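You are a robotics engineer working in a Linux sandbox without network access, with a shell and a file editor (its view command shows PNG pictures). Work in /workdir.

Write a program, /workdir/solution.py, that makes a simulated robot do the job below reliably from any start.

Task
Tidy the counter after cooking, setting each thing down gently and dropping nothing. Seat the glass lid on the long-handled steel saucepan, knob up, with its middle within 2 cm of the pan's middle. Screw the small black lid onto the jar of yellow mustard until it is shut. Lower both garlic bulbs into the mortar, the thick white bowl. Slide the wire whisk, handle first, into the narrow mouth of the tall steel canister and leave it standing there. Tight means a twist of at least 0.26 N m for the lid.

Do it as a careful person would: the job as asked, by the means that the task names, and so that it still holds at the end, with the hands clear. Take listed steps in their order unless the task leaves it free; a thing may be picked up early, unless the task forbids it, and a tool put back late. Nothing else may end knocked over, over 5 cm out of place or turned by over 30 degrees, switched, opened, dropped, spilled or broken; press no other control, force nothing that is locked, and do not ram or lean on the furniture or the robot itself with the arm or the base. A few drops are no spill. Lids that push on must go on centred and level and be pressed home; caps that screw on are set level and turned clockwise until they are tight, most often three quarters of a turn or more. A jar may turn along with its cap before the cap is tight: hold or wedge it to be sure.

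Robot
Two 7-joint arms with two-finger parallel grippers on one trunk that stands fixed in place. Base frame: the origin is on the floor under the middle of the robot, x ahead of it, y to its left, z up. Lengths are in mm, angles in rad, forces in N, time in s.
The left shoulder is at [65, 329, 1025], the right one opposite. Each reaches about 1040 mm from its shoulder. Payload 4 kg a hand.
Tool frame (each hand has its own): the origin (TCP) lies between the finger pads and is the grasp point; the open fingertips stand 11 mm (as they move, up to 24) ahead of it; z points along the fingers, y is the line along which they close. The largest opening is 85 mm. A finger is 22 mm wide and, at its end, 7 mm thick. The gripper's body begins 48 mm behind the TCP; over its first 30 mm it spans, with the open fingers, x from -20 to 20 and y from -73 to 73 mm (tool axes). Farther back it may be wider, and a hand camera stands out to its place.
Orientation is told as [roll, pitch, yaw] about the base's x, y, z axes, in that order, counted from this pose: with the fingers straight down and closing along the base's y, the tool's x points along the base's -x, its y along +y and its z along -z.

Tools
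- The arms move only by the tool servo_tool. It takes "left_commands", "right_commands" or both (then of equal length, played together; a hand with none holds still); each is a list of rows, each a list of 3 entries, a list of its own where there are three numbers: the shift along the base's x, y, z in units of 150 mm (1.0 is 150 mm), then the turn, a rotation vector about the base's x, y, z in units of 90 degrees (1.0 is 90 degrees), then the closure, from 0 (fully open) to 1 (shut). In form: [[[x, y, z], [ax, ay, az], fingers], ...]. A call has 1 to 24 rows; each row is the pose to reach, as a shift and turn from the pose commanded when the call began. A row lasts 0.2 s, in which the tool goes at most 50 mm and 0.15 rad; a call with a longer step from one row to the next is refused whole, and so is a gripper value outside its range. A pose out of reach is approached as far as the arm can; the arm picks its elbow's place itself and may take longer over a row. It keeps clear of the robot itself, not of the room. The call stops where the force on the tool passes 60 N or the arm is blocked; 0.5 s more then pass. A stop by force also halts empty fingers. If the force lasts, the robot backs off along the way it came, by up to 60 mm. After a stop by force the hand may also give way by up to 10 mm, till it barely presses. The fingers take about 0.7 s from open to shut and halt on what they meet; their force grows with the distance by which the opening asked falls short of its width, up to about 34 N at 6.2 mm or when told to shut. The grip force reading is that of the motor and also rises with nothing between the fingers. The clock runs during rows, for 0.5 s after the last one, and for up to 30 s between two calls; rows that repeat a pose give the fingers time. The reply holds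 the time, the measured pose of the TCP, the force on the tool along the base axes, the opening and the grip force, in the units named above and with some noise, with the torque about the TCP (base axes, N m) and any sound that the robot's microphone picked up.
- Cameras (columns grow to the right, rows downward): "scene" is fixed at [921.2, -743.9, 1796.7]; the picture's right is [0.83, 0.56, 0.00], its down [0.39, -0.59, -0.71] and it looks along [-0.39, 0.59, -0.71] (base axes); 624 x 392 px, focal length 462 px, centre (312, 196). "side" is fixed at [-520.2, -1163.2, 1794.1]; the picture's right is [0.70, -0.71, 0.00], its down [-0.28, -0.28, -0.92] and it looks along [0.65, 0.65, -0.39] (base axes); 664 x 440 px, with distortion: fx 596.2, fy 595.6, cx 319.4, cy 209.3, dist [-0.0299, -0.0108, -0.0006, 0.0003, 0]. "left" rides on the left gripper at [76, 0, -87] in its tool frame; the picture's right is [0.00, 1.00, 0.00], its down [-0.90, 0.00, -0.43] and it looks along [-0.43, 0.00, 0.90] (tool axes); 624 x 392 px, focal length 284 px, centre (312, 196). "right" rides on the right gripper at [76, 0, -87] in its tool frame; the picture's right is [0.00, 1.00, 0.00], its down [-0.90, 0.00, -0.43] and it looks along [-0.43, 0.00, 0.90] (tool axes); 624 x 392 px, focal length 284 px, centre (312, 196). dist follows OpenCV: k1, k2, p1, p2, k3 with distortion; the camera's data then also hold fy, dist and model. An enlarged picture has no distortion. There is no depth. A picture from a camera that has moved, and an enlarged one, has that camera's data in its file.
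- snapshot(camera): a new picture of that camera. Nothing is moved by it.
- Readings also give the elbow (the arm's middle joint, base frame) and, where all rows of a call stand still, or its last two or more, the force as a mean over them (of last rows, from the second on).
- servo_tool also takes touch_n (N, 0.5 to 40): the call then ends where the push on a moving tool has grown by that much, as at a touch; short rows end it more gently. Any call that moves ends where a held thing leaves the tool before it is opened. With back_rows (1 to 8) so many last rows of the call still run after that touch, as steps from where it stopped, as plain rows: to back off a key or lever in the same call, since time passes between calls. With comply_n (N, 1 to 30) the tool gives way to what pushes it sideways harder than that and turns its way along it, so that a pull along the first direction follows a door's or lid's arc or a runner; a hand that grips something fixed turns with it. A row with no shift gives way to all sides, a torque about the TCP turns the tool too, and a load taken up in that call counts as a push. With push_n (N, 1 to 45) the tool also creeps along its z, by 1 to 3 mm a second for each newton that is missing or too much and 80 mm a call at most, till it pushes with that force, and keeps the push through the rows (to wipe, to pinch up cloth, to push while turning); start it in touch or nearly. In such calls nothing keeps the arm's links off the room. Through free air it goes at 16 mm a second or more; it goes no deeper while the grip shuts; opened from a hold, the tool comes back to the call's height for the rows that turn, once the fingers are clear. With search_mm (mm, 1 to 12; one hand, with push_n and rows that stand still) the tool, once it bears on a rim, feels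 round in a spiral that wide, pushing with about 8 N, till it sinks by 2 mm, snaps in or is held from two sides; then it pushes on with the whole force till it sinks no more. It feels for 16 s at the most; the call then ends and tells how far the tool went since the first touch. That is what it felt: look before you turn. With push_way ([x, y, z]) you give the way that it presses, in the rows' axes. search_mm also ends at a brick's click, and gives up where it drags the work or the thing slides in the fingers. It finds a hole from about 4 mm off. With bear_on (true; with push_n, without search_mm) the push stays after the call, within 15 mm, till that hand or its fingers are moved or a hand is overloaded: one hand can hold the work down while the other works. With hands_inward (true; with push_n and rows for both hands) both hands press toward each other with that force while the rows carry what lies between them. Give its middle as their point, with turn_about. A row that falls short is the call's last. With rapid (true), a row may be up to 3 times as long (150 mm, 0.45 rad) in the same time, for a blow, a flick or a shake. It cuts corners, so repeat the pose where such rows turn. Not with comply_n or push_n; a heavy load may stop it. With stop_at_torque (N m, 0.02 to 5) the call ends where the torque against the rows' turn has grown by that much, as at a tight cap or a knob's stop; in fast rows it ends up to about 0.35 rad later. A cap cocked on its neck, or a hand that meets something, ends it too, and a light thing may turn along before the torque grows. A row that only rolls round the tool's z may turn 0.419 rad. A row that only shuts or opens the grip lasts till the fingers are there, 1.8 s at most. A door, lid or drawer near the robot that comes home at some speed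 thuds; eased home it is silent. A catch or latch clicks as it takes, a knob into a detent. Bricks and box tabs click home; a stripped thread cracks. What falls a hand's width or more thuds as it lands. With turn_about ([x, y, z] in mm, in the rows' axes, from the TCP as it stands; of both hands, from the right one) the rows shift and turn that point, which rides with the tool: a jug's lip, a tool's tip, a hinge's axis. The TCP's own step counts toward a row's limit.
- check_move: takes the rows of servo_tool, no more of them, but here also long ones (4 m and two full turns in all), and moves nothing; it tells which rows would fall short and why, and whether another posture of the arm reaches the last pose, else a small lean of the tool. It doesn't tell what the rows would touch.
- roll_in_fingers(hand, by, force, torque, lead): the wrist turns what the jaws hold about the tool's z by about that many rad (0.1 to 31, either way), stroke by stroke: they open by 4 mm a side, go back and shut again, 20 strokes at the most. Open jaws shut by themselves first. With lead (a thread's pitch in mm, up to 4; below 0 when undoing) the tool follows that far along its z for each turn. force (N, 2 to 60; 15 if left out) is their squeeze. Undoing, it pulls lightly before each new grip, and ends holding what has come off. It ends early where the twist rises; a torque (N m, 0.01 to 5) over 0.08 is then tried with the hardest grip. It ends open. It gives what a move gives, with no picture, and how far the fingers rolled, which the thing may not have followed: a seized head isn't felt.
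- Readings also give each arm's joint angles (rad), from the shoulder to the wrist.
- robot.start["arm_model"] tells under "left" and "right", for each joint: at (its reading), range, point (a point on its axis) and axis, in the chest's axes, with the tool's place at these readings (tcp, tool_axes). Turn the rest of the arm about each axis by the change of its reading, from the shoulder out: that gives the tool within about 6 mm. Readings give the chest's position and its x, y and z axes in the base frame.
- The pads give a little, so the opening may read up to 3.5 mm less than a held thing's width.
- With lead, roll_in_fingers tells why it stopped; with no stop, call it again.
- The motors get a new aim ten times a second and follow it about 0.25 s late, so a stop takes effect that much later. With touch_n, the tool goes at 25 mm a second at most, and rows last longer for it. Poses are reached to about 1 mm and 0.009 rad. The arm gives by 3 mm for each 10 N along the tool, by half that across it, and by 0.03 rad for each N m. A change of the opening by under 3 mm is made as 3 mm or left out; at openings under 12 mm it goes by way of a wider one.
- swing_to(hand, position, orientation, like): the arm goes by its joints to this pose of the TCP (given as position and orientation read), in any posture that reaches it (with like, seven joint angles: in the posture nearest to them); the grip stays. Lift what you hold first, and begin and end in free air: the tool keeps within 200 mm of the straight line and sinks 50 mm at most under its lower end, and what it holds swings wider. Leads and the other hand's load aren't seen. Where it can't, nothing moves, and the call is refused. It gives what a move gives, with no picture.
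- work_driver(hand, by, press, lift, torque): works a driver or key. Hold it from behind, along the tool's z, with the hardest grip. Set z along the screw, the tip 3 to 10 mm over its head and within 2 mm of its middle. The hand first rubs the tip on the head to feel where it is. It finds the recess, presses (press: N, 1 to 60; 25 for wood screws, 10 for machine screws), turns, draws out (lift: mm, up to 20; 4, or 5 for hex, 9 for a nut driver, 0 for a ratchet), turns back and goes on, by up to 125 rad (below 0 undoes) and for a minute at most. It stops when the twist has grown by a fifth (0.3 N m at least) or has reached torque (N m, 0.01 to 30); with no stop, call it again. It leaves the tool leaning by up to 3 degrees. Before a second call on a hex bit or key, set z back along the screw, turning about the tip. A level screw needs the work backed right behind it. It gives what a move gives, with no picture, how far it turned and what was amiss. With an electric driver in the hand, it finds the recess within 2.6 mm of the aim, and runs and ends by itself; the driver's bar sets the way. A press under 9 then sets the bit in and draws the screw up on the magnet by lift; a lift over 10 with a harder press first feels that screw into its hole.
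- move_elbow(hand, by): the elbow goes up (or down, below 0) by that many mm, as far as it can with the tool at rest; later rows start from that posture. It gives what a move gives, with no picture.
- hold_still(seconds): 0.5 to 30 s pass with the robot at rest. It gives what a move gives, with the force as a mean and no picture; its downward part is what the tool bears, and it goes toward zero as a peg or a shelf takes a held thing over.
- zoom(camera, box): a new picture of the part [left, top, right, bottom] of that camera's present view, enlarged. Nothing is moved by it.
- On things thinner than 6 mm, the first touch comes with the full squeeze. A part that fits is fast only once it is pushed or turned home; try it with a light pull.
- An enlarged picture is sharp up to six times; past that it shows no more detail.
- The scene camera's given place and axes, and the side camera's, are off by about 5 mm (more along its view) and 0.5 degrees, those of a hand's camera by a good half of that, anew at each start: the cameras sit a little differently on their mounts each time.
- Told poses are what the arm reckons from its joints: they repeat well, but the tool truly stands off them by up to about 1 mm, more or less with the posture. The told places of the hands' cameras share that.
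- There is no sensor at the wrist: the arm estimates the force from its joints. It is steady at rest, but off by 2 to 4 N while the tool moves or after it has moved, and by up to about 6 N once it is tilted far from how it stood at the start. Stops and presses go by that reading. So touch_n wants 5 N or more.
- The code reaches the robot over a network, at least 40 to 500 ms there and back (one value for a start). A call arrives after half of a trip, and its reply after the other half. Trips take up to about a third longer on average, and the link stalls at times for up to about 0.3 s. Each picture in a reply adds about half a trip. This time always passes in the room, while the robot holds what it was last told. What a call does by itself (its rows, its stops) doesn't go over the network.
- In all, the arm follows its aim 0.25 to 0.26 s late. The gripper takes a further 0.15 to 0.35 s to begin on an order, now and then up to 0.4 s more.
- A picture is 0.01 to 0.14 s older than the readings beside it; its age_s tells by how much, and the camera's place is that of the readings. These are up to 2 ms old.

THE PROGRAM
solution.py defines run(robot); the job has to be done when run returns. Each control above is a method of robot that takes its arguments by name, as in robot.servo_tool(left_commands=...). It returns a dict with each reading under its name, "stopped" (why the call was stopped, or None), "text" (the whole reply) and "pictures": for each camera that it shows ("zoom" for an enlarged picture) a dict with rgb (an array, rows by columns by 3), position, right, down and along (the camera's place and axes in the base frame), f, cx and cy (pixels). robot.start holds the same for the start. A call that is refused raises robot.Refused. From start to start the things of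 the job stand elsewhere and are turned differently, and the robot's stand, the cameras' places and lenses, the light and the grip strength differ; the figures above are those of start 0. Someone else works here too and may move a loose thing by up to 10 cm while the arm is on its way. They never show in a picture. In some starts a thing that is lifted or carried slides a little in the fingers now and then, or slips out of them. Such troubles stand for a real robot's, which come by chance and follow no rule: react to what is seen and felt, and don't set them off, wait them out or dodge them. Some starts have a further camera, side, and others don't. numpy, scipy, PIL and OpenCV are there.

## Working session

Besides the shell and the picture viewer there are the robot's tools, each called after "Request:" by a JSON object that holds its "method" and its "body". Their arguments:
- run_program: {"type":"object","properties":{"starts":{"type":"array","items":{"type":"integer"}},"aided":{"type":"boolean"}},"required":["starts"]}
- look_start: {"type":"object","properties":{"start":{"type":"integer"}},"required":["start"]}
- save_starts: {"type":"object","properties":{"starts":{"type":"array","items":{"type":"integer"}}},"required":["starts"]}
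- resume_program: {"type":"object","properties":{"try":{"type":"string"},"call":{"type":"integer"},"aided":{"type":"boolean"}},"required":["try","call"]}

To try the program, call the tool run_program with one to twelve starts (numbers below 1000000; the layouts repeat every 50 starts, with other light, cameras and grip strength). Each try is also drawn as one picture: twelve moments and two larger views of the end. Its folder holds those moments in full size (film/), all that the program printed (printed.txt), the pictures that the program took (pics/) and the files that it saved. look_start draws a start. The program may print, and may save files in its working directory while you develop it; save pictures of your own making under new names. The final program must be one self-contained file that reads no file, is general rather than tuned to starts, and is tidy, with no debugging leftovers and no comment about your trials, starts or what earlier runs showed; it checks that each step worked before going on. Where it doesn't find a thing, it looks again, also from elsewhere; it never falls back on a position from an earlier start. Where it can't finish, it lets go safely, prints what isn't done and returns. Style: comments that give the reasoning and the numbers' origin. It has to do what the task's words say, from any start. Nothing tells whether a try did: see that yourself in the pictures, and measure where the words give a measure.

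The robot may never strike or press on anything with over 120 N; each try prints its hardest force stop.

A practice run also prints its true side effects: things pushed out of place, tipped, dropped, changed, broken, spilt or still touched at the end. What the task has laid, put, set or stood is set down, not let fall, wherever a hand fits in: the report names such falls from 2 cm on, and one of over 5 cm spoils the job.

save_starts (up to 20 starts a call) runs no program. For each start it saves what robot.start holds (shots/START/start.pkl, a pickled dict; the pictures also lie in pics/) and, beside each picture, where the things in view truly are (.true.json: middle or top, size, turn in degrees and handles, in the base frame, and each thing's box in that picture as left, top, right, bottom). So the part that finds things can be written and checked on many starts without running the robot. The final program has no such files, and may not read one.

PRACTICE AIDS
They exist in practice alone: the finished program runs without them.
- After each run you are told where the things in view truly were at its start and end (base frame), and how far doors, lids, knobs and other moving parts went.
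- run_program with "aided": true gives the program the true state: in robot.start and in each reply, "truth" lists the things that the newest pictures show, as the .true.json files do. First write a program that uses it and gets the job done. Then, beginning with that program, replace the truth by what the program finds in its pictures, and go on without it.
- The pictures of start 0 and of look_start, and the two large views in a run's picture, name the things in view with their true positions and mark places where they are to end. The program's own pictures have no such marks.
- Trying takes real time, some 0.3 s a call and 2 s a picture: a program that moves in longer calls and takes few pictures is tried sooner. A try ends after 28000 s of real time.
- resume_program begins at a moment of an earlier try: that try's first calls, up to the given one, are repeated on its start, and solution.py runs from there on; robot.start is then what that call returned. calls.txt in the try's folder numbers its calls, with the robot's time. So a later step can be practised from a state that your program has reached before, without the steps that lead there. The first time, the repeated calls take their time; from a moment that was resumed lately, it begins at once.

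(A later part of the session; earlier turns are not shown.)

Request:
{"method": "run_program", "body": {"starts": [57,58,59,60,61,62,63,64,65,66,67,68], "aided": true}}

```text
start 57: the program ran to its end; ended at 500 s after 242 calls; force stops 0; side effects: none; picture: runs/027_start57/film.png
truly, at the start (base frame, mm): saucepan lid middle [640.0, 360.0, 944.0], turned -90.0 degrees; saucepan middle [820.0, 353.0, 964.0], turned 90.0 degrees; mustard jar middle [700.0, 190.0, 958.0], turned -90.0 degrees; garlic bulb middle [612.0, -149.0, 937.0], turned 5.0 degrees; mortar middle [922.0, 58.0, 960.0], turned 170.0 degrees; garlic bulb middle [712.0, -8.0, 937.0], turned -32.0 degrees; whisk middle [748.0, -73.0, 932.0], turned 101.0 degrees; steel canister middle [657.0, -285.0, 1005.0], turned -112.0 degrees; lid middle [600.0, 160.0, 921.0], turned -90.0 degrees; sponge middle [700.0, -470.0, 931.0]; toaster browning dial middle [772.0, -290.0, 953.0], turned to 100.0 degrees (shut 0.0, open 250.0)
truly, at the end (base frame, mm): saucepan lid middle [819.0, 269.0, 1030.0], turned -98.0 degrees; saucepan middle [820.0, 353.0, 964.0], turned 90.0 degrees; mustard jar middle [701.0, 189.0, 958.0], turned -90.0 degrees; garlic bulb middle [914.0, 70.0, 971.0], turned 31.0 degrees; mortar middle [922.0, 58.0, 960.0], turned 170.0 degrees; garlic bulb middle [955.0, 51.0, 969.0], turned -10.0 degrees; whisk middle [658.0, -288.0, 1066.0], turned -153.0 degrees; steel canister middle [657.0, -285.0, 1005.0], turned -112.0 degrees; sponge middle [700.0, -470.0, 931.0]
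truly, parts that move: toaster browning dial turns from 0 (shut) to 250 (open) degrees: 100 at the start, 100 to 100 on the way, 100 at the end; toaster cancel button slides from 0 (shut) to 2 (open) mm: -0 at the start, -0 to -0 on the way, -0 at the end; toaster lever slides from 0 (shut) to 76 (open) mm: -0 at the start, -0 to -0 on the way, -0 at the end; top counter drawer slides from 0 (shut) to 495 (open) mm: 0 at the start, 0 to 0 on the way, 0 at the end; second counter drawer slides from 0 (shut) to 495 (open) mm: 0 at the start, 0 to 0 on the way, 0 at the end
All done.

start 58: the program ran to its end; ended at 624 s after 280 calls; force stops 0; side effects: garlic bulb was let fall 2 cm into its place; picture: runs/027_start58/film.png
truly, at the start (base frame, mm): saucepan lid middle [640.0, 310.0, 944.0], turned -90.0 degrees; saucepan middle [820.0, 303.0, 964.0], turned 90.0 degrees; mustard jar middle [687.0, 67.0, 958.0], turned 66.0 degrees; garlic bulb middle [613.0, -59.0, 937.0], turned -86.0 degrees; mortar middle [914.0, 13.0, 960.0], turned -60.0 degrees; garlic bulb middle [738.0, -22.0, 937.0], turned -41.0 degrees; whisk middle [748.0, -123.0, 932.0], turned 101.0 degrees; steel canister middle [583.0, -309.0, 1005.0], turned -78.0 degrees; lid middle [600.0, 110.0, 921.0], turned -90.0 degrees; sponge middle [700.0, -520.0, 931.0]; toaster browning dial middle [772.0, -340.0, 953.0], turned to 100.0 degrees (shut 0.0, open 250.0)
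truly, at the end (base frame, mm): saucepan lid middle [819.0, 220.0, 1030.0], turned -96.0 degrees; saucepan middle [820.0, 303.0, 964.0], turned 90.0 degrees; mustard jar middle [688.0, 68.0, 958.0], turned 67.0 degrees; garlic bulb middle [904.0, 6.0, 972.0], turned -76.0 degrees; mortar middle [914.0, 13.0, 960.0], turned -60.0 degrees; garlic bulb middle [947.0, 19.0, 967.0], turned -60.0 degrees; whisk middle [583.0, -310.0, 1066.0], turned -143.0 degrees; steel canister middle [583.0, -309.0, 1005.0], turned -78.0 degrees
truly, parts that move: toaster browning dial turns from 0 (shut) to 250 (open) degrees: 100 at the start, 100 to 100 on the way, 100 at the end; toaster cancel button slides from 0 (shut) to 2 (open) mm: -0 at the start, -0 to -0 on the way, -0 at the end; toaster lever slides from 0 (shut) to 76 (open) mm: -0 at the start, -0 to -0 on the way, -0 at the end; top counter drawer slides from 0 (shut) to 495 (open) mm: 0 at the start, 0 to 0 on the way, 0 at the end; second counter drawer slides from 0 (shut) to 495 (open) mm: 0 at the start, 0 to 0 on the way, 0 at the end
Trying again: the whisk is not seen in the canister.
All done.

start 59: the program ran to its end; ended at 698 s after 297 calls; force stops 0; side effects: none; picture: runs/027_start59/film.png
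truly, at the start (base frame, mm): saucepan lid middle [540.0, 360.0, 944.0], turned -90.0 degrees; saucepan middle [720.0, 353.0, 964.0], turned 90.0 degrees; mustard jar middle [628.0, 2.0, 958.0], turned 152.0 degrees; garlic bulb middle [638.0, 94.0, 937.0], turned 162.0 degrees; mortar middle [816.0, 82.0, 960.0], turned -90.0 degrees; garlic bulb middle [628.0, -159.0, 937.0], turned -51.0 degrees; whisk middle [648.0, -73.0, 932.0], turned 101.0 degrees; steel canister middle [515.0, -320.0, 1005.0], turned -29.0 degrees; lid middle [500.0, 160.0, 921.0], turned -90.0 degrees; sponge middle [600.0, -470.0, 931.0]; toaster browning dial middle [672.0, -290.0, 953.0], turned to 100.0 degrees (shut 0.0, open 250.0); toaster cancel button middle [675.0, -230.0, 953.0], slid to -0.0 (shut 0.0, open 2.0); toaster lever middle [781.0, -260.0, 1041.0], slid to -0.0 (shut 0.0, open 76.0)
truly, at the end (base frame, mm): saucepan lid middle [720.0, 271.0, 1031.0], turned -99.0 degrees; saucepan middle [720.0, 353.0, 964.0], turned 90.0 degrees; mustard jar middle [628.0, 4.0, 958.0], turned 153.0 degrees; garlic bulb middle [802.0, 90.0, 967.0], turned 176.0 degrees; mortar middle [816.0, 82.0, 960.0], turned -90.0 degrees; garlic bulb middle [848.0, 73.0, 967.0], turned -28.0 degrees; whisk middle [514.0, -319.0, 1066.0], turned -132.0 degrees; steel canister middle [515.0, -320.0, 1005.0], turned -29.0 degrees; sponge middle [600.0, -470.0, 931.0]; toaster browning dial middle [672.0, -290.0, 953.0], turned to 100.0 degrees (shut 0.0, open 250.0)
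truly, parts that move: toaster browning dial turns from 0 (shut) to 250 (open) degrees: 100 at the start, 100 to 100 on the way, 100 at the end; toaster cancel button slides from 0 (shut) to 2 (open) mm: -0 at the start, -0 to -0 on the way, -0 at the end; toaster lever slides from 0 (shut) to 76 (open) mm: -0 at the start, -0 to -0 on the way, -0 at the end; top counter drawer slides from 0 (shut) to 495 (open) mm: 0 at the start, 0 to 0 on the way, 0 at the end
Trying again: the whisk is not seen in the canister.
Trying again: the whisk is not seen in the canister.
All done.

start 60: the program ran to its end; ended at 631 s after 265 calls; force stops 0; side effects: garlic bulb was let fall 2 cm into its place; garlic bulb was let fall 3 cm into its place; picture: runs/027_start60/film.png
truly, at the start (base frame, mm): saucepan lid middle [640.0, 310.0, 944.0], turned -90.0 degrees; saucepan middle [820.0, 303.0, 964.0], turned 90.0 degrees; mustard jar middle [666.0, 12.0, 958.0], turned 179.0 degrees; garlic bulb middle [641.0, -61.0, 937.0], turned -100.0 degrees; mortar middle [927.0, 4.0, 960.0], turned -20.0 degrees; garlic bulb middle [747.0, 68.0, 937.0], turned -11.0 degrees; whisk middle [748.0, -123.0, 932.0], turned 101.0 degrees; steel canister middle [651.0, -424.0, 1005.0], turned -169.0 degrees; lid middle [600.0, 110.0, 921.0], turned -90.0 degrees; sponge middle [700.0, -520.0, 931.0]; toaster browning dial middle [772.0, -340.0, 953.0], turned to 100.0 degrees (shut 0.0, open 250.0)
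truly, at the end (base frame, mm): saucepan lid middle [819.0, 220.0, 1030.0], turned -96.0 degrees; saucepan middle [820.0, 303.0, 964.0], turned 90.0 degrees; mustard jar middle [666.0, 12.0, 958.0], turned 179.0 degrees; garlic bulb middle [952.0, -11.0, 967.0], turned -120.0 degrees; mortar middle [927.0, 4.0, 960.0], turned -20.0 degrees; garlic bulb middle [906.0, 26.0, 961.0], turned 171.0 degrees; whisk middle [651.0, -414.0, 1066.0], turned -163.0 degrees; steel canister middle [651.0, -424.0, 1005.0], turned -169.0 degrees
truly, parts that move: toaster browning dial turns from 0 (shut) to 250 (open) degrees: 100 at the start, 100 to 100 on the way, 100 at the end; toaster cancel button slides from 0 (shut) to 2 (open) mm: -0 at the start, -0 to -0 on the way, -0 at the end; toaster lever slides from 0 (shut) to 76 (open) mm: -0 at the start, -0 to -0 on the way, -0 at the end; top counter drawer slides from 0 (shut) to 495 (open) mm: 0 at the start, 0 to 0 on the way, 0 at the end; second counter drawer slides from 0 (shut) to 495 (open) mm: 0 at the start, 0 to 0 on the way, 0 at the end
All done.

start 61: the program ran to its end; ended at 488 s after 224 calls; force stops 0; side effects: none; picture: runs/027_start61/film.png
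truly, at the start (base frame, mm): saucepan lid middle [590.0, 310.0, 944.0], turned -90.0 degrees; saucepan middle [770.0, 303.0, 964.0], turned 90.0 degrees; mustard jar middle [690.0, 34.0, 958.0], turned -142.0 degrees; garlic bulb middle [588.0, -32.0, 937.0], turned -163.0 degrees; mortar middle [834.0, -2.0, 960.0], turned -90.0 degrees; garlic bulb middle [663.0, -201.0, 937.0], turned 23.0 degrees; whisk middle [698.0, -123.0, 932.0], turned 101.0 degrees; steel canister middle [618.0, -395.0, 1005.0], turned 31.0 degrees; lid middle [550.0, 110.0, 921.0], turned -90.0 degrees; sponge middle [650.0, -520.0, 931.0]; toaster browning dial middle [722.0, -340.0, 953.0], turned to 100.0 degrees (shut 0.0, open 250.0); toaster cancel button middle [725.0, -280.0, 953.0], slid to -0.0 (shut 0.0, open 2.0)
truly, at the end (base frame, mm): saucepan lid middle [770.0, 221.0, 1031.0], turned -95.0 degrees; saucepan middle [770.0, 303.0, 964.0], turned 90.0 degrees; mustard jar middle [690.0, 34.0, 958.0], turned -142.0 degrees; garlic bulb middle [863.0, 8.0, 967.0], turned -169.0 degrees; mortar middle [834.0, -2.0, 960.0], turned -90.0 degrees; garlic bulb middle [819.0, -8.0, 970.0], turned 39.0 degrees; whisk middle [609.0, -393.0, 1066.0], turned -158.0 degrees; steel canister middle [618.0, -395.0, 1005.0], turned 31.0 degrees; sponge middle [650.0, -520.0, 931.0]; toaster browning dial middle [722.0, -340.0, 953.0], turned to 100.0 degrees (shut 0.0, open 250.0)
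truly, parts that move: toaster browning dial turns from 0 (shut) to 250 (open) degrees: 100 at the start, 100 to 100 on the way, 100 at the end; toaster cancel button slides from 0 (shut) to 2 (open) mm: -0 at the start, -0 to -0 on the way, -0 at the end; toaster lever slides from 0 (shut) to 76 (open) mm: -0 at the start, -0 to -0 on the way, -0 at the end; top counter drawer slides from 0 (shut) to 495 (open) mm: 0 at the start, 0 to 0 on the way, 0 at the end; second counter drawer slides from 0 (shut) to 495 (open) mm: 0 at the start, 0 to 0 on the way, 0 at the end
All done.

start 62: the program ran to its end; ended at 461 s after 228 calls; force stops 0; side effects: none; picture: runs/027_start62/film.png
truly, at the start (base frame, mm): saucepan lid middle [590.0, 310.0, 944.0], turned -90.0 degrees; saucepan middle [770.0, 303.0, 964.0], turned 90.0 degrees; mustard jar middle [650.0, 140.0, 958.0], turned -90.0 degrees; garlic bulb middle [672.0, -46.0, 937.0], turned 156.0 degrees; mortar middle [868.0, 14.0, 960.0], turned 176.0 degrees; garlic bulb middle [568.0, -14.0, 937.0], turned 128.0 degrees; whisk middle [698.0, -123.0, 932.0], turned 101.0 degrees; steel canister middle [666.0, -366.0, 1005.0], turned -98.0 degrees; lid middle [550.0, 110.0, 921.0], turned -90.0 degrees; sponge middle [650.0, -520.0, 931.0]; toaster browning dial middle [722.0, -340.0, 953.0], turned to 100.0 degrees (shut 0.0, open 250.0); toaster cancel button middle [725.0, -280.0, 953.0], slid to -0.0 (shut 0.0, open 2.0)
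truly, at the end (base frame, mm): saucepan lid middle [769.0, 220.0, 1030.0], turned -97.0 degrees; saucepan middle [770.0, 303.0, 964.0], turned 90.0 degrees; mustard jar middle [650.0, 140.0, 958.0], turned -90.0 degrees; garlic bulb middle [896.0, 2.0, 967.0], turned 165.0 degrees; mortar middle [868.0, 14.0, 960.0], turned 176.0 degrees; garlic bulb middle [856.0, 26.0, 971.0], turned 150.0 degrees; whisk middle [664.0, -361.0, 1066.0], turned -158.0 degrees; steel canister middle [666.0, -366.0, 1005.0], turned -98.0 degrees; sponge middle [650.0, -520.0, 931.0]; toaster browning dial middle [722.0, -340.0, 953.0], turned to 100.0 degrees (shut 0.0, open 250.0)
truly, parts that move: toaster browning dial turns from 0 (shut) to 250 (open) degrees: 100 at the start, 100 to 100 on the way, 100 at the end; toaster cancel button slides from 0 (shut) to 2 (open) mm: -0 at the start, -0 to -0 on the way, -0 at the end; toaster lever slides from 0 (shut) to 76 (open) mm: -0 at the start, -0 to -0 on the way, -0 at the end; top counter drawer slides from 0 (shut) to 495 (open) mm: 0 at the start, 0 to 0 on the way, 0 at the end; second counter drawer slides from 0 (shut) to 495 (open) mm: 0 at the start, 0 to 0 on the way, 0 at the end
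All done.

start 63: the program ran to its end; ended at 521 s after 237 calls; force stops 0; side effects: none; picture: runs/027_start63/film.png
truly, at the start (base frame, mm): saucepan lid middle [540.0, 310.0, 944.0], turned -90.0 degrees; saucepan middle [720.0, 303.0, 964.0], turned 90.0 degrees; mustard jar middle [623.0, 75.0, 958.0], turned -92.0 degrees; garlic bulb middle [563.0, -45.0, 937.0], turned 38.0 degrees; mortar middle [804.0, -9.0, 960.0], turned 1.0 degrees; garlic bulb middle [474.0, 14.0, 937.0], turned 169.0 degrees; whisk middle [648.0, -123.0, 932.0], turned 101.0 degrees; steel canister middle [481.0, -342.0, 1005.0], turned 104.0 degrees; lid middle [500.0, 110.0, 921.0], turned -90.0 degrees; toaster browning dial middle [672.0, -340.0, 953.0], turned to 100.0 degrees (shut 0.0, open 250.0); sponge middle [600.0, -520.0, 931.0]; toaster cancel button middle [675.0, -280.0, 953.0], slid to -0.0 (shut 0.0, open 2.0); toaster lever middle [781.0, -310.0, 1041.0], slid to -0.0 (shut 0.0, open 76.0)
truly, at the end (base frame, mm): saucepan lid middle [721.0, 219.0, 1030.0], turned -97.0 degrees; saucepan middle [720.0, 303.0, 964.0], turned 90.0 degrees; mustard jar middle [624.0, 77.0, 958.0], turned -91.0 degrees; garlic bulb middle [831.0, 1.0, 967.0], turned 29.0 degrees; mortar middle [804.0, -9.0, 960.0], turned 1.0 degrees; garlic bulb middle [789.0, -20.0, 967.0], turned 160.0 degrees; whisk middle [482.0, -342.0, 1066.0], turned -132.0 degrees; steel canister middle [481.0, -342.0, 1005.0], turned 104.0 degrees; sponge middle [600.0, -520.0, 931.0]; toaster browning dial middle [672.0, -340.0, 953.0], turned to 100.0 degrees (shut 0.0, open 250.0); toaster cancel button middle [675.0, -280.0, 953.0], slid to -0.0 (shut 0.0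, open 2.0); toaster lever middle [781.0, -310.0, 1041.0], slid to -0.0 (shut 0.0, open 76.0)
truly, parts that move: toaster browning dial turns from 0 (shut) to 250 (open) degrees: 100 at the start, 100 to 100 on the way, 100 at the end; toaster cancel button slides from 0 (shut) to 2 (open) mm: -0 at the start, -0 to -0 on the way, -0 at the end; toaster lever slides from 0 (shut) to 76 (open) mm: -0 at the start, -0 to -0 on the way, -0 at the end; top counter drawer slides from 0 (shut) to 495 (open) mm: 0 at the start, 0 to 0 on the way, 0 at the end; second counter drawer slides from 0 (shut) to 495 (open) mm: 0 at the start, 0 to 0 on the way, 0 at the end
All done.

start 64: the program ran to its end; ended at 560 s after 255 calls; force stops 0; side effects: none; picture: runs/027_start64/film.png
truly, at the start (base frame, mm): saucepan lid middle [572.0, 260.0, 944.0], turned -1.0 degrees; saucepan middle [770.0, 253.0, 964.0], turned 90.0 degrees; mustard jar middle [621.0, 58.0, 958.0], turned 0.0 degrees; garlic bulb middle [640.0, -290.0, 937.0], turned 146.0 degrees; mortar middle [881.0, -54.0, 960.0], turned 82.0 degrees; garlic bulb middle [665.0, -37.0, 937.0], turned -152.0 degrees; whisk middle [698.0, -173.0, 932.0], turned 101.0 degrees; steel canister middle [563.0, -407.0, 1005.0], turned 41.0 degrees; lid middle [550.0, 60.0, 921.0], turned -90.0 degrees; toaster cancel button middle [725.0, -330.0, 953.0], slid to -0.0 (shut 0.0, open 2.0); toaster browning dial middle [722.0, -390.0, 953.0], turned to 100.0 degrees (shut 0.0, open 250.0); sponge middle [650.0, -570.0, 931.0]
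truly, at the end (base frame, mm): saucepan lid middle [770.0, 170.0, 1030.0], turned -6.0 degrees; saucepan middle [770.0, 253.0, 964.0], turned 90.0 degrees; mustard jar middle [621.0, 59.0, 958.0], turned 1.0 degrees; garlic bulb middle [910.0, -46.0, 967.0], turned 162.0 degrees; mortar middle [881.0, -54.0, 960.0], turned 82.0 degrees; garlic bulb middle [863.0, -56.0, 970.0], turned -163.0 degrees; whisk middle [555.0, -403.0, 1066.0], turned -147.0 degrees; steel canister middle [563.0, -407.0, 1005.0], turned 41.0 degrees; sponge middle [650.0, -570.0, 931.0]; toaster browning dial middle [722.0, -390.0, 953.0], turned to 100.0 degrees (shut 0.0, open 250.0)
truly, parts that move: toaster cancel button slides from 0 (shut) to 2 (open) mm: -0 at the start, -0 to -0 on the way, -0 at the end; toaster browning dial turns from 0 (shut) to 250 (open) degrees: 100 at the start, 100 to 100 on the way, 100 at the end; toaster lever slides from 0 (shut) to 76 (open) mm: -0 at the start, -0 to -0 on the way, -0 at the end
All done.

start 65: the program ran to its end; ended at 614 s after 284 calls; force stops 0; side effects: none; picture: runs/027_start65/film.png
truly, at the start (base frame, mm): saucepan lid middle [590.0, 310.0, 944.0], turned -90.0 degrees; saucepan middle [770.0, 303.0, 964.0], turned 90.0 degrees; mustard jar middle [650.0, 140.0, 958.0], turned -90.0 degrees; garlic bulb middle [585.0, 18.0, 937.0], turned 81.0 degrees; mortar middle [854.0, 15.0, 960.0], turned 163.0 degrees; garlic bulb middle [672.0, 4.0, 937.0], turned -24.0 degrees; whisk middle [698.0, -123.0, 932.0], turned 101.0 degrees; steel canister middle [573.0, -286.0, 1005.0], turned 93.0 degrees; lid middle [550.0, 110.0, 921.0], turned -90.0 degrees; sponge middle [650.0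, -520.0, 931.0]; toaster browning dial middle [722.0, -340.0, 953.0], turned to 100.0 degrees (shut 0.0, open 250.0); toaster cancel button middle [725.0, -280.0, 953.0], slid to -0.0 (shut 0.0, open 2.0)
truly, at the end (base frame, mm): saucepan lid middle [770.0, 219.0, 1030.0], turned -93.0 degrees; saucepan middle [770.0, 303.0, 964.0], turned 90.0 degrees; mustard jar middle [650.0, 141.0, 958.0], turned -89.0 degrees; garlic bulb middle [842.0, 25.0, 969.0], turned 85.0 degrees; mortar middle [854.0, 15.0, 960.0], turned 163.0 degrees; garlic bulb middle [886.0, 4.0, 967.0], turned -18.0 degrees; whisk middle [570.0, -283.0, 1066.0], turned 133.0 degrees; steel canister middle [573.0, -286.0, 1005.0], turned 93.0 degrees; sponge middle [650.0, -520.0, 931.0]; toaster browning dial middle [722.0, -340.0, 953.0], turned to 100.0 degrees (shut 0.0, open 250.0)
truly, parts that move: toaster browning dial turns from 0 (shut) to 250 (open) degrees: 100 at the start, 100 to 100 on the way, 100 at the end; toaster cancel button slides from 0 (shut) to 2 (open) mm: -0 at the start, -0 to -0 on the way, -0 at the end; toaster lever slides from 0 (shut) to 76 (open) mm: -0 at the start, -0 to -0 on the way, -0 at the end; top counter drawer slides from 0 (shut) to 495 (open) mm: 0 at the start, 0 to 0 on the way, 0 at the end; second counter drawer slides from 0 (shut) to 495 (open) mm: 0 at the start, 0 to 0 on the way, 0 at the end
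Trying again: the right hand did not get there: stopped in row 6 (right hand): the held thing left the tool; the commanded pose is now the measured one.
All done.

start 66: the program ran to its end; ended at 614 s after 249 calls; force stops 0; side effects: none; picture: runs/027_start66/film.png
truly, at the start (base frame, mm): saucepan lid middle [540.0, 310.0, 944.0], turned -90.0 degrees; saucepan middle [720.0, 303.0, 964.0], turned 90.0 degrees; mustard jar middle [697.0, 62.0, 958.0], turned 175.0 degrees; garlic bulb middle [636.0, -14.0, 937.0], turned -7.0 degrees; mortar middle [821.0, 34.0, 960.0], turned 95.0 degrees; garlic bulb middle [580.0, 171.0, 937.0], turned -70.0 degrees; whisk middle [648.0, -123.0, 932.0], turned 101.0 degrees; steel canister middle [525.0, -219.0, 1005.0], turned 79.0 degrees; lid middle [500.0, 110.0, 921.0], turned -90.0 degrees; toaster browning dial middle [672.0, -340.0, 953.0], turned to 100.0 degrees (shut 0.0, open 250.0); sponge middle [600.0, -520.0, 931.0]; toaster cancel button middle [675.0, -280.0, 953.0], slid to -0.0 (shut 0.0, open 2.0); toaster lever middle [781.0, -310.0, 1041.0], slid to -0.0 (shut 0.0, open 76.0)
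truly, at the end (base frame, mm): saucepan lid middle [719.0, 220.0, 1030.0], turned -97.0 degrees; saucepan middle [720.0, 303.0, 964.0], turned 90.0 degrees; mustard jar middle [697.0, 63.0, 958.0], turned 176.0 degrees; garlic bulb middle [850.0, 21.0, 967.0], turned -10.0 degrees; mortar middle [821.0, 34.0, 960.0], turned 95.0 degrees; garlic bulb middle [807.0, 37.0, 967.0], turned -72.0 degrees; whisk middle [524.0, -219.0, 1066.0], turned -127.0 degrees; steel canister middle [525.0, -219.0, 1005.0], turned 79.0 degrees; sponge middle [600.0, -520.0, 931.0]; toaster browning dial middle [672.0, -340.0, 953.0], turned to 100.0 degrees (shut 0.0, open 250.0); toaster cancel button middle [675.0, -280.0, 953.0], slid to -0.0 (shut 0.0, open 2.0); toaster lever middle [781.0, -310.0, 1041.0], slid to -0.0 (shut 0.0, open 76.0)
truly, parts that move: toaster browning dial turns from 0 (shut) to 250 (open) degrees: 100 at the start, 100 to 100 on the way, 100 at the end; toaster cancel button slides from 0 (shut) to 2 (open) mm: -0 at the start, -0 to -0 on the way, -0 at the end; toaster lever slides from 0 (shut) to 76 (open) mm: -0 at the start, -0 to -0 on the way, -0 at the end; top counter drawer slides from 0 (shut) to 495 (open) mm: 0 at the start, 0 to 0 on the way, 0 at the end; second counter drawer slides from 0 (shut) to 495 (open) mm: 0 at the start, 0 to 0 on the way, 0 at the end
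All done.

start 67: the program ran to its end; ended at 671 s after 287 calls; force stops 0; side effects: none; picture: runs/027_start67/film.png
truly, at the start (base frame, mm): saucepan lid middle [621.0, 357.0, 944.0], turned -95.0 degrees; saucepan middle [820.0, 353.0, 964.0], turned 90.0 degrees; mustard jar middle [692.0, -2.0, 958.0], turned -84.0 degrees; garlic bulb middle [611.0, -6.0, 937.0], turned -120.0 degrees; mortar middle [896.0, 68.0, 960.0], turned -161.0 degrees; garlic bulb middle [686.0, 94.0, 937.0], turned -110.0 degrees; whisk middle [748.0, -73.0, 932.0], turned 101.0 degrees; steel canister middle [668.0, -371.0, 1005.0], turned -22.0 degrees; lid middle [600.0, 160.0, 921.0], turned -90.0 degrees; sponge middle [700.0, -470.0, 931.0]; toaster browning dial middle [772.0, -290.0, 953.0], turned to 100.0 degrees (shut 0.0, open 250.0)
truly, at the end (base frame, mm): saucepan lid middle [821.0, 270.0, 1030.0], turned -105.0 degrees; saucepan middle [820.0, 353.0, 964.0], turned 90.0 degrees; mustard jar middle [692.0, -3.0, 958.0], turned -84.0 degrees; garlic bulb middle [925.0, 53.0, 967.0], turned -105.0 degrees; mortar middle [896.0, 68.0, 960.0], turned -161.0 degrees; garlic bulb middle [884.0, 74.0, 972.0], turned -114.0 degrees; whisk middle [669.0, -370.0, 1066.0], turned -163.0 degrees; steel canister middle [668.0, -371.0, 1005.0], turned -22.0 degrees; sponge middle [700.0, -470.0, 931.0]
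truly, parts that move: toaster browning dial turns from 0 (shut) to 250 (open) degrees: 100 at the start, 100 to 100 on the way, 100 at the end; toaster cancel button slides from 0 (shut) to 2 (open) mm: -0 at the start, -0 to -0 on the way, -0 at the end; toaster lever slides from 0 (shut) to 76 (open) mm: -0 at the start, -0 to -0 on the way, -0 at the end; top counter drawer slides from 0 (shut) to 495 (open) mm: 0 at the start, 0 to 0 on the way, 0 at the end; second counter drawer slides from 0 (shut) to 495 (open) mm: 0 at the start, 0 to 0 on the way, 0 at the end
Trying again: the left hand did not get there: stopped in row 5 (left hand): the held thing left the tool; the commanded pose is now the measured one.
All done.

start 68: the program ran to its end; ended at 567 s after 268 calls; force stops 0; side effects: none; picture: runs/027_start68/film.png
truly, at the start (base frame, mm): saucepan lid middle [540.0, 310.0, 944.0], turned -90.0 degrees; saucepan middle [720.0, 303.0, 964.0], turned 90.0 degrees; mustard jar middle [600.0, 140.0, 958.0], turned -90.0 degrees; garlic bulb middle [591.0, -51.0, 937.0], turned 99.0 degrees; mortar middle [743.0, -8.0, 960.0], turned 78.0 degrees; garlic bulb middle [480.0, -40.0, 937.0], turned 84.0 degrees; whisk middle [648.0, -123.0, 932.0], turned 101.0 degrees; steel canister middle [545.0, -341.0, 1005.0], turned -88.0 degrees; lid middle [500.0, 110.0, 921.0], turned -90.0 degrees; sponge middle [600.0, -520.0, 931.0]; toaster cancel button middle [675.0, -280.0, 953.0], slid to -0.0 (shut 0.0, open 2.0); toaster lever middle [781.0, -310.0, 1041.0], slid to -0.0 (shut 0.0, open 76.0)
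truly, at the end (base frame, mm): saucepan lid middle [721.0, 221.0, 1030.0], turned -97.0 degrees; saucepan middle [720.0, 303.0, 964.0], turned 90.0 degrees; mustard jar middle [600.0, 140.0, 958.0], turned -90.0 degrees; garlic bulb middle [765.0, -20.0, 967.0], turned 107.0 degrees; mortar middle [743.0, -8.0, 960.0], turned 78.0 degrees; garlic bulb middle [719.0, 4.0, 967.0], turned 96.0 degrees; whisk middle [543.0, -340.0, 1066.0], turned -142.0 degrees; steel canister middle [545.0, -341.0, 1005.0], turned -88.0 degrees; sponge middle [600.0, -520.0, 931.0]; toaster browning dial middle [672.0, -340.0, 953.0], turned to 100.0 degrees (shut 0.0, open 250.0); lid middle [600.0, 140.0, 998.0], turned 96.0 degrees; toaster cancel button middle [675.0, -280.0, 953.0], slid to -0.0 (shut 0.0, open 2.0); toaster lever middle [781.0, -310.0, 1041.0], slid to -0.0 (shut 0.0, open 76.0)
truly, parts that move: toaster cancel button slides from 0 (shut) to 2 (open) mm: -0 at the start, -0 to -0 on the way, -0 at the end; toaster lever slides from 0 (shut) to 76 (open) mm: -0 at the start, -0 to -0 on the way, -0 at the end; toaster browning dial turns from 0 (shut) to 250 (open) degrees: 100 at the start, 100 to 100 on the way, 100 at the end; top counter drawer slides from 0 (shut) to 495 (open) mm: 0 at the start, 0 to 0 on the way, 0 at the end; second counter drawer slides from 0 (shut) to 495 (open) mm: 0 at the start, 0 to 0 on the way, 0 at the end
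All done.
```

```bash
cd /workdir && ls && cat build.sh && wc -l src/*.py && cat dev/sum.sh dev/lg.sh && dev/sum.sh 027
```

```text
build.sh
dev
old
pics
runs
shots
solution.py
src
start0
#!/bin/bash
cd /workdir
cat src/[a-z]_*.py > /tmp/final.py
if [ "$1" = final ]; then cp /tmp/final.py solution.py; else cat /tmp/final.py dev/wrap.py > solution.py; fi
python3 -m pyflakes /tmp/final.py 2>/dev/null; python3 -c "import ast;ast.parse(open('solution.py').read())"; wc -l /tmp/final.py
  150 src/a_head.py
  146 src/b_vision.py
  178 src/c_models.py
   41 src/d_calib.py
  141 src/e_arm.py
  375 src/f_world.py
  497 src/g_steps.py
 1528 total
#!/bin/bash
# sum.sh RUN : short summary of a batch
for d in $(ls -d /workdir/runs/$1_start* | sort -V); do
 echo "== $(basename $d) probes $(grep -c 'seat_cap>feel' $d/log.txt) cap $(grep CAP $d/log.txt | awk '{printf "%s ",$3}') hang $(grep HANG $d/log.txt | awk '{printf "%s ",$3}') slide $(grep SLIDE $d/log.txt | awk '{printf "%s ",$2}') rests $(grep rests $d/log.txt | awk '{printf "%s ",$2}') $(grep cpu $d/log.txt | cut -c1-7)"
 grep -E "TROUBLE|Error|thud|crack" $d/log.txt | sed 's/; the commanded pose is now the measured one//' | cut -c1-200
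done
#!/bin/bash
# lg.sh run from to : compact log between call numbers
awk -v a=$2 -v b=$3 '{ if ($1 ~ /^[0-9]+$/) n=$1; if (n>=a && n<=b) print }' /workdir/runs/$1*/log.txt | sed -e 's/>pictures//; s/has_moved>look/look/; s/ servo / /; s/stopped in row/row/; s/the force on the tool changed by.*/touch/' | cut -c1-${4:-210}
== 027_start57 probes 6 cap 0.83  hang 0.6 0.65 0.65 0.75  slide 2.5 0.8  rests -2.3  cpu 29.
== 027_start58 probes 5 cap 0.83  hang 0.69 0.66 0.67 0.74  slide 0.8 0.5  rests 1.4  cpu 37.
   TROUBLE ('the whisk is not seen in the canister',) sheathe_whisk>_ti
== 027_start59 probes 2 cap 0.78  hang 0.72 0.62 0.66 0.65  slide 0.0 0.8  rests 1.0  cpu 47.
   TROUBLE ('the whisk is not seen in the canister',) sheathe_whisk>_ti
   TROUBLE ('the whisk is not seen in the canister',) sheathe_whisk>_ti
   TROUBLE ('the whisk is not where it seemed to be',) survey>inspect>has_moved>_ti
== 027_start60 probes 4 cap 0.85  hang 0.57 0.72 0.72 0.63  slide 3.2 -0.8  rests -1.5 0.0  cpu 33.
== 027_start61 probes 2 cap 0.76  hang 0.67 0.62 0.66 0.74  slide 1.8 1.0  rests 0.7  cpu 28.
== 027_start62 probes 2 cap 0.81  hang 0.67 0.62 0.64 0.74  slide 1.2 0.0  rests -0.7  cpu 29.
== 027_start63 probes 4 cap 0.75  hang 0.67 0.65 0.65 0.76  slide -0.5 -2.2  rests -0.2  cpu 30.
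== 027_start64 probes 10 cap 0.71  hang 0.57 0.63 0.69 0.68  slide 3.2 4.2  rests 0.3  cpu 28.
== 027_start65 probes 2 cap 0.82  hang 0.62 0.61 0.66 0.51  slide 2.5 -1.8 -2.8  rests 1.3  cpu 38.
   TROUBLE ('the right hand did not get there: stopped in row 6 (right hand): the held thing left the tool',) sheathe_whisk>insert_whisk>move>_ti
== 027_start66 probes 2 cap 0.8  hang 0.69 0.61 0.61 0.63  slide -1.2 -1.0  rests 1.0 0.1  cpu 31.
== 027_start67 probes 2 cap 0.78  hang 0.69 0.51 0.6 0.68  slide 2.5 2.2  rests 0.0 0.4  cpu 46.
   TROUBLE ('the left hand did not get there: stopped in row 5 (left hand): the held thing left the tool',) seat_glass_lid>travel>_ti
   TROUBLE ('swing_to was refused: it found no way there; nothing moved',) close_jar>swing>_ti
== 027_start68 probes 2 cap 0.8  hang 0.68 0.6 0.63 0.65  slide 5.0 1.5  rests 2.2 0.2  cpu 33.
   TROUBLE ('there is no room to grip the whisk',) sheathe_whisk>insert_whisk>best_grip>_ti
```

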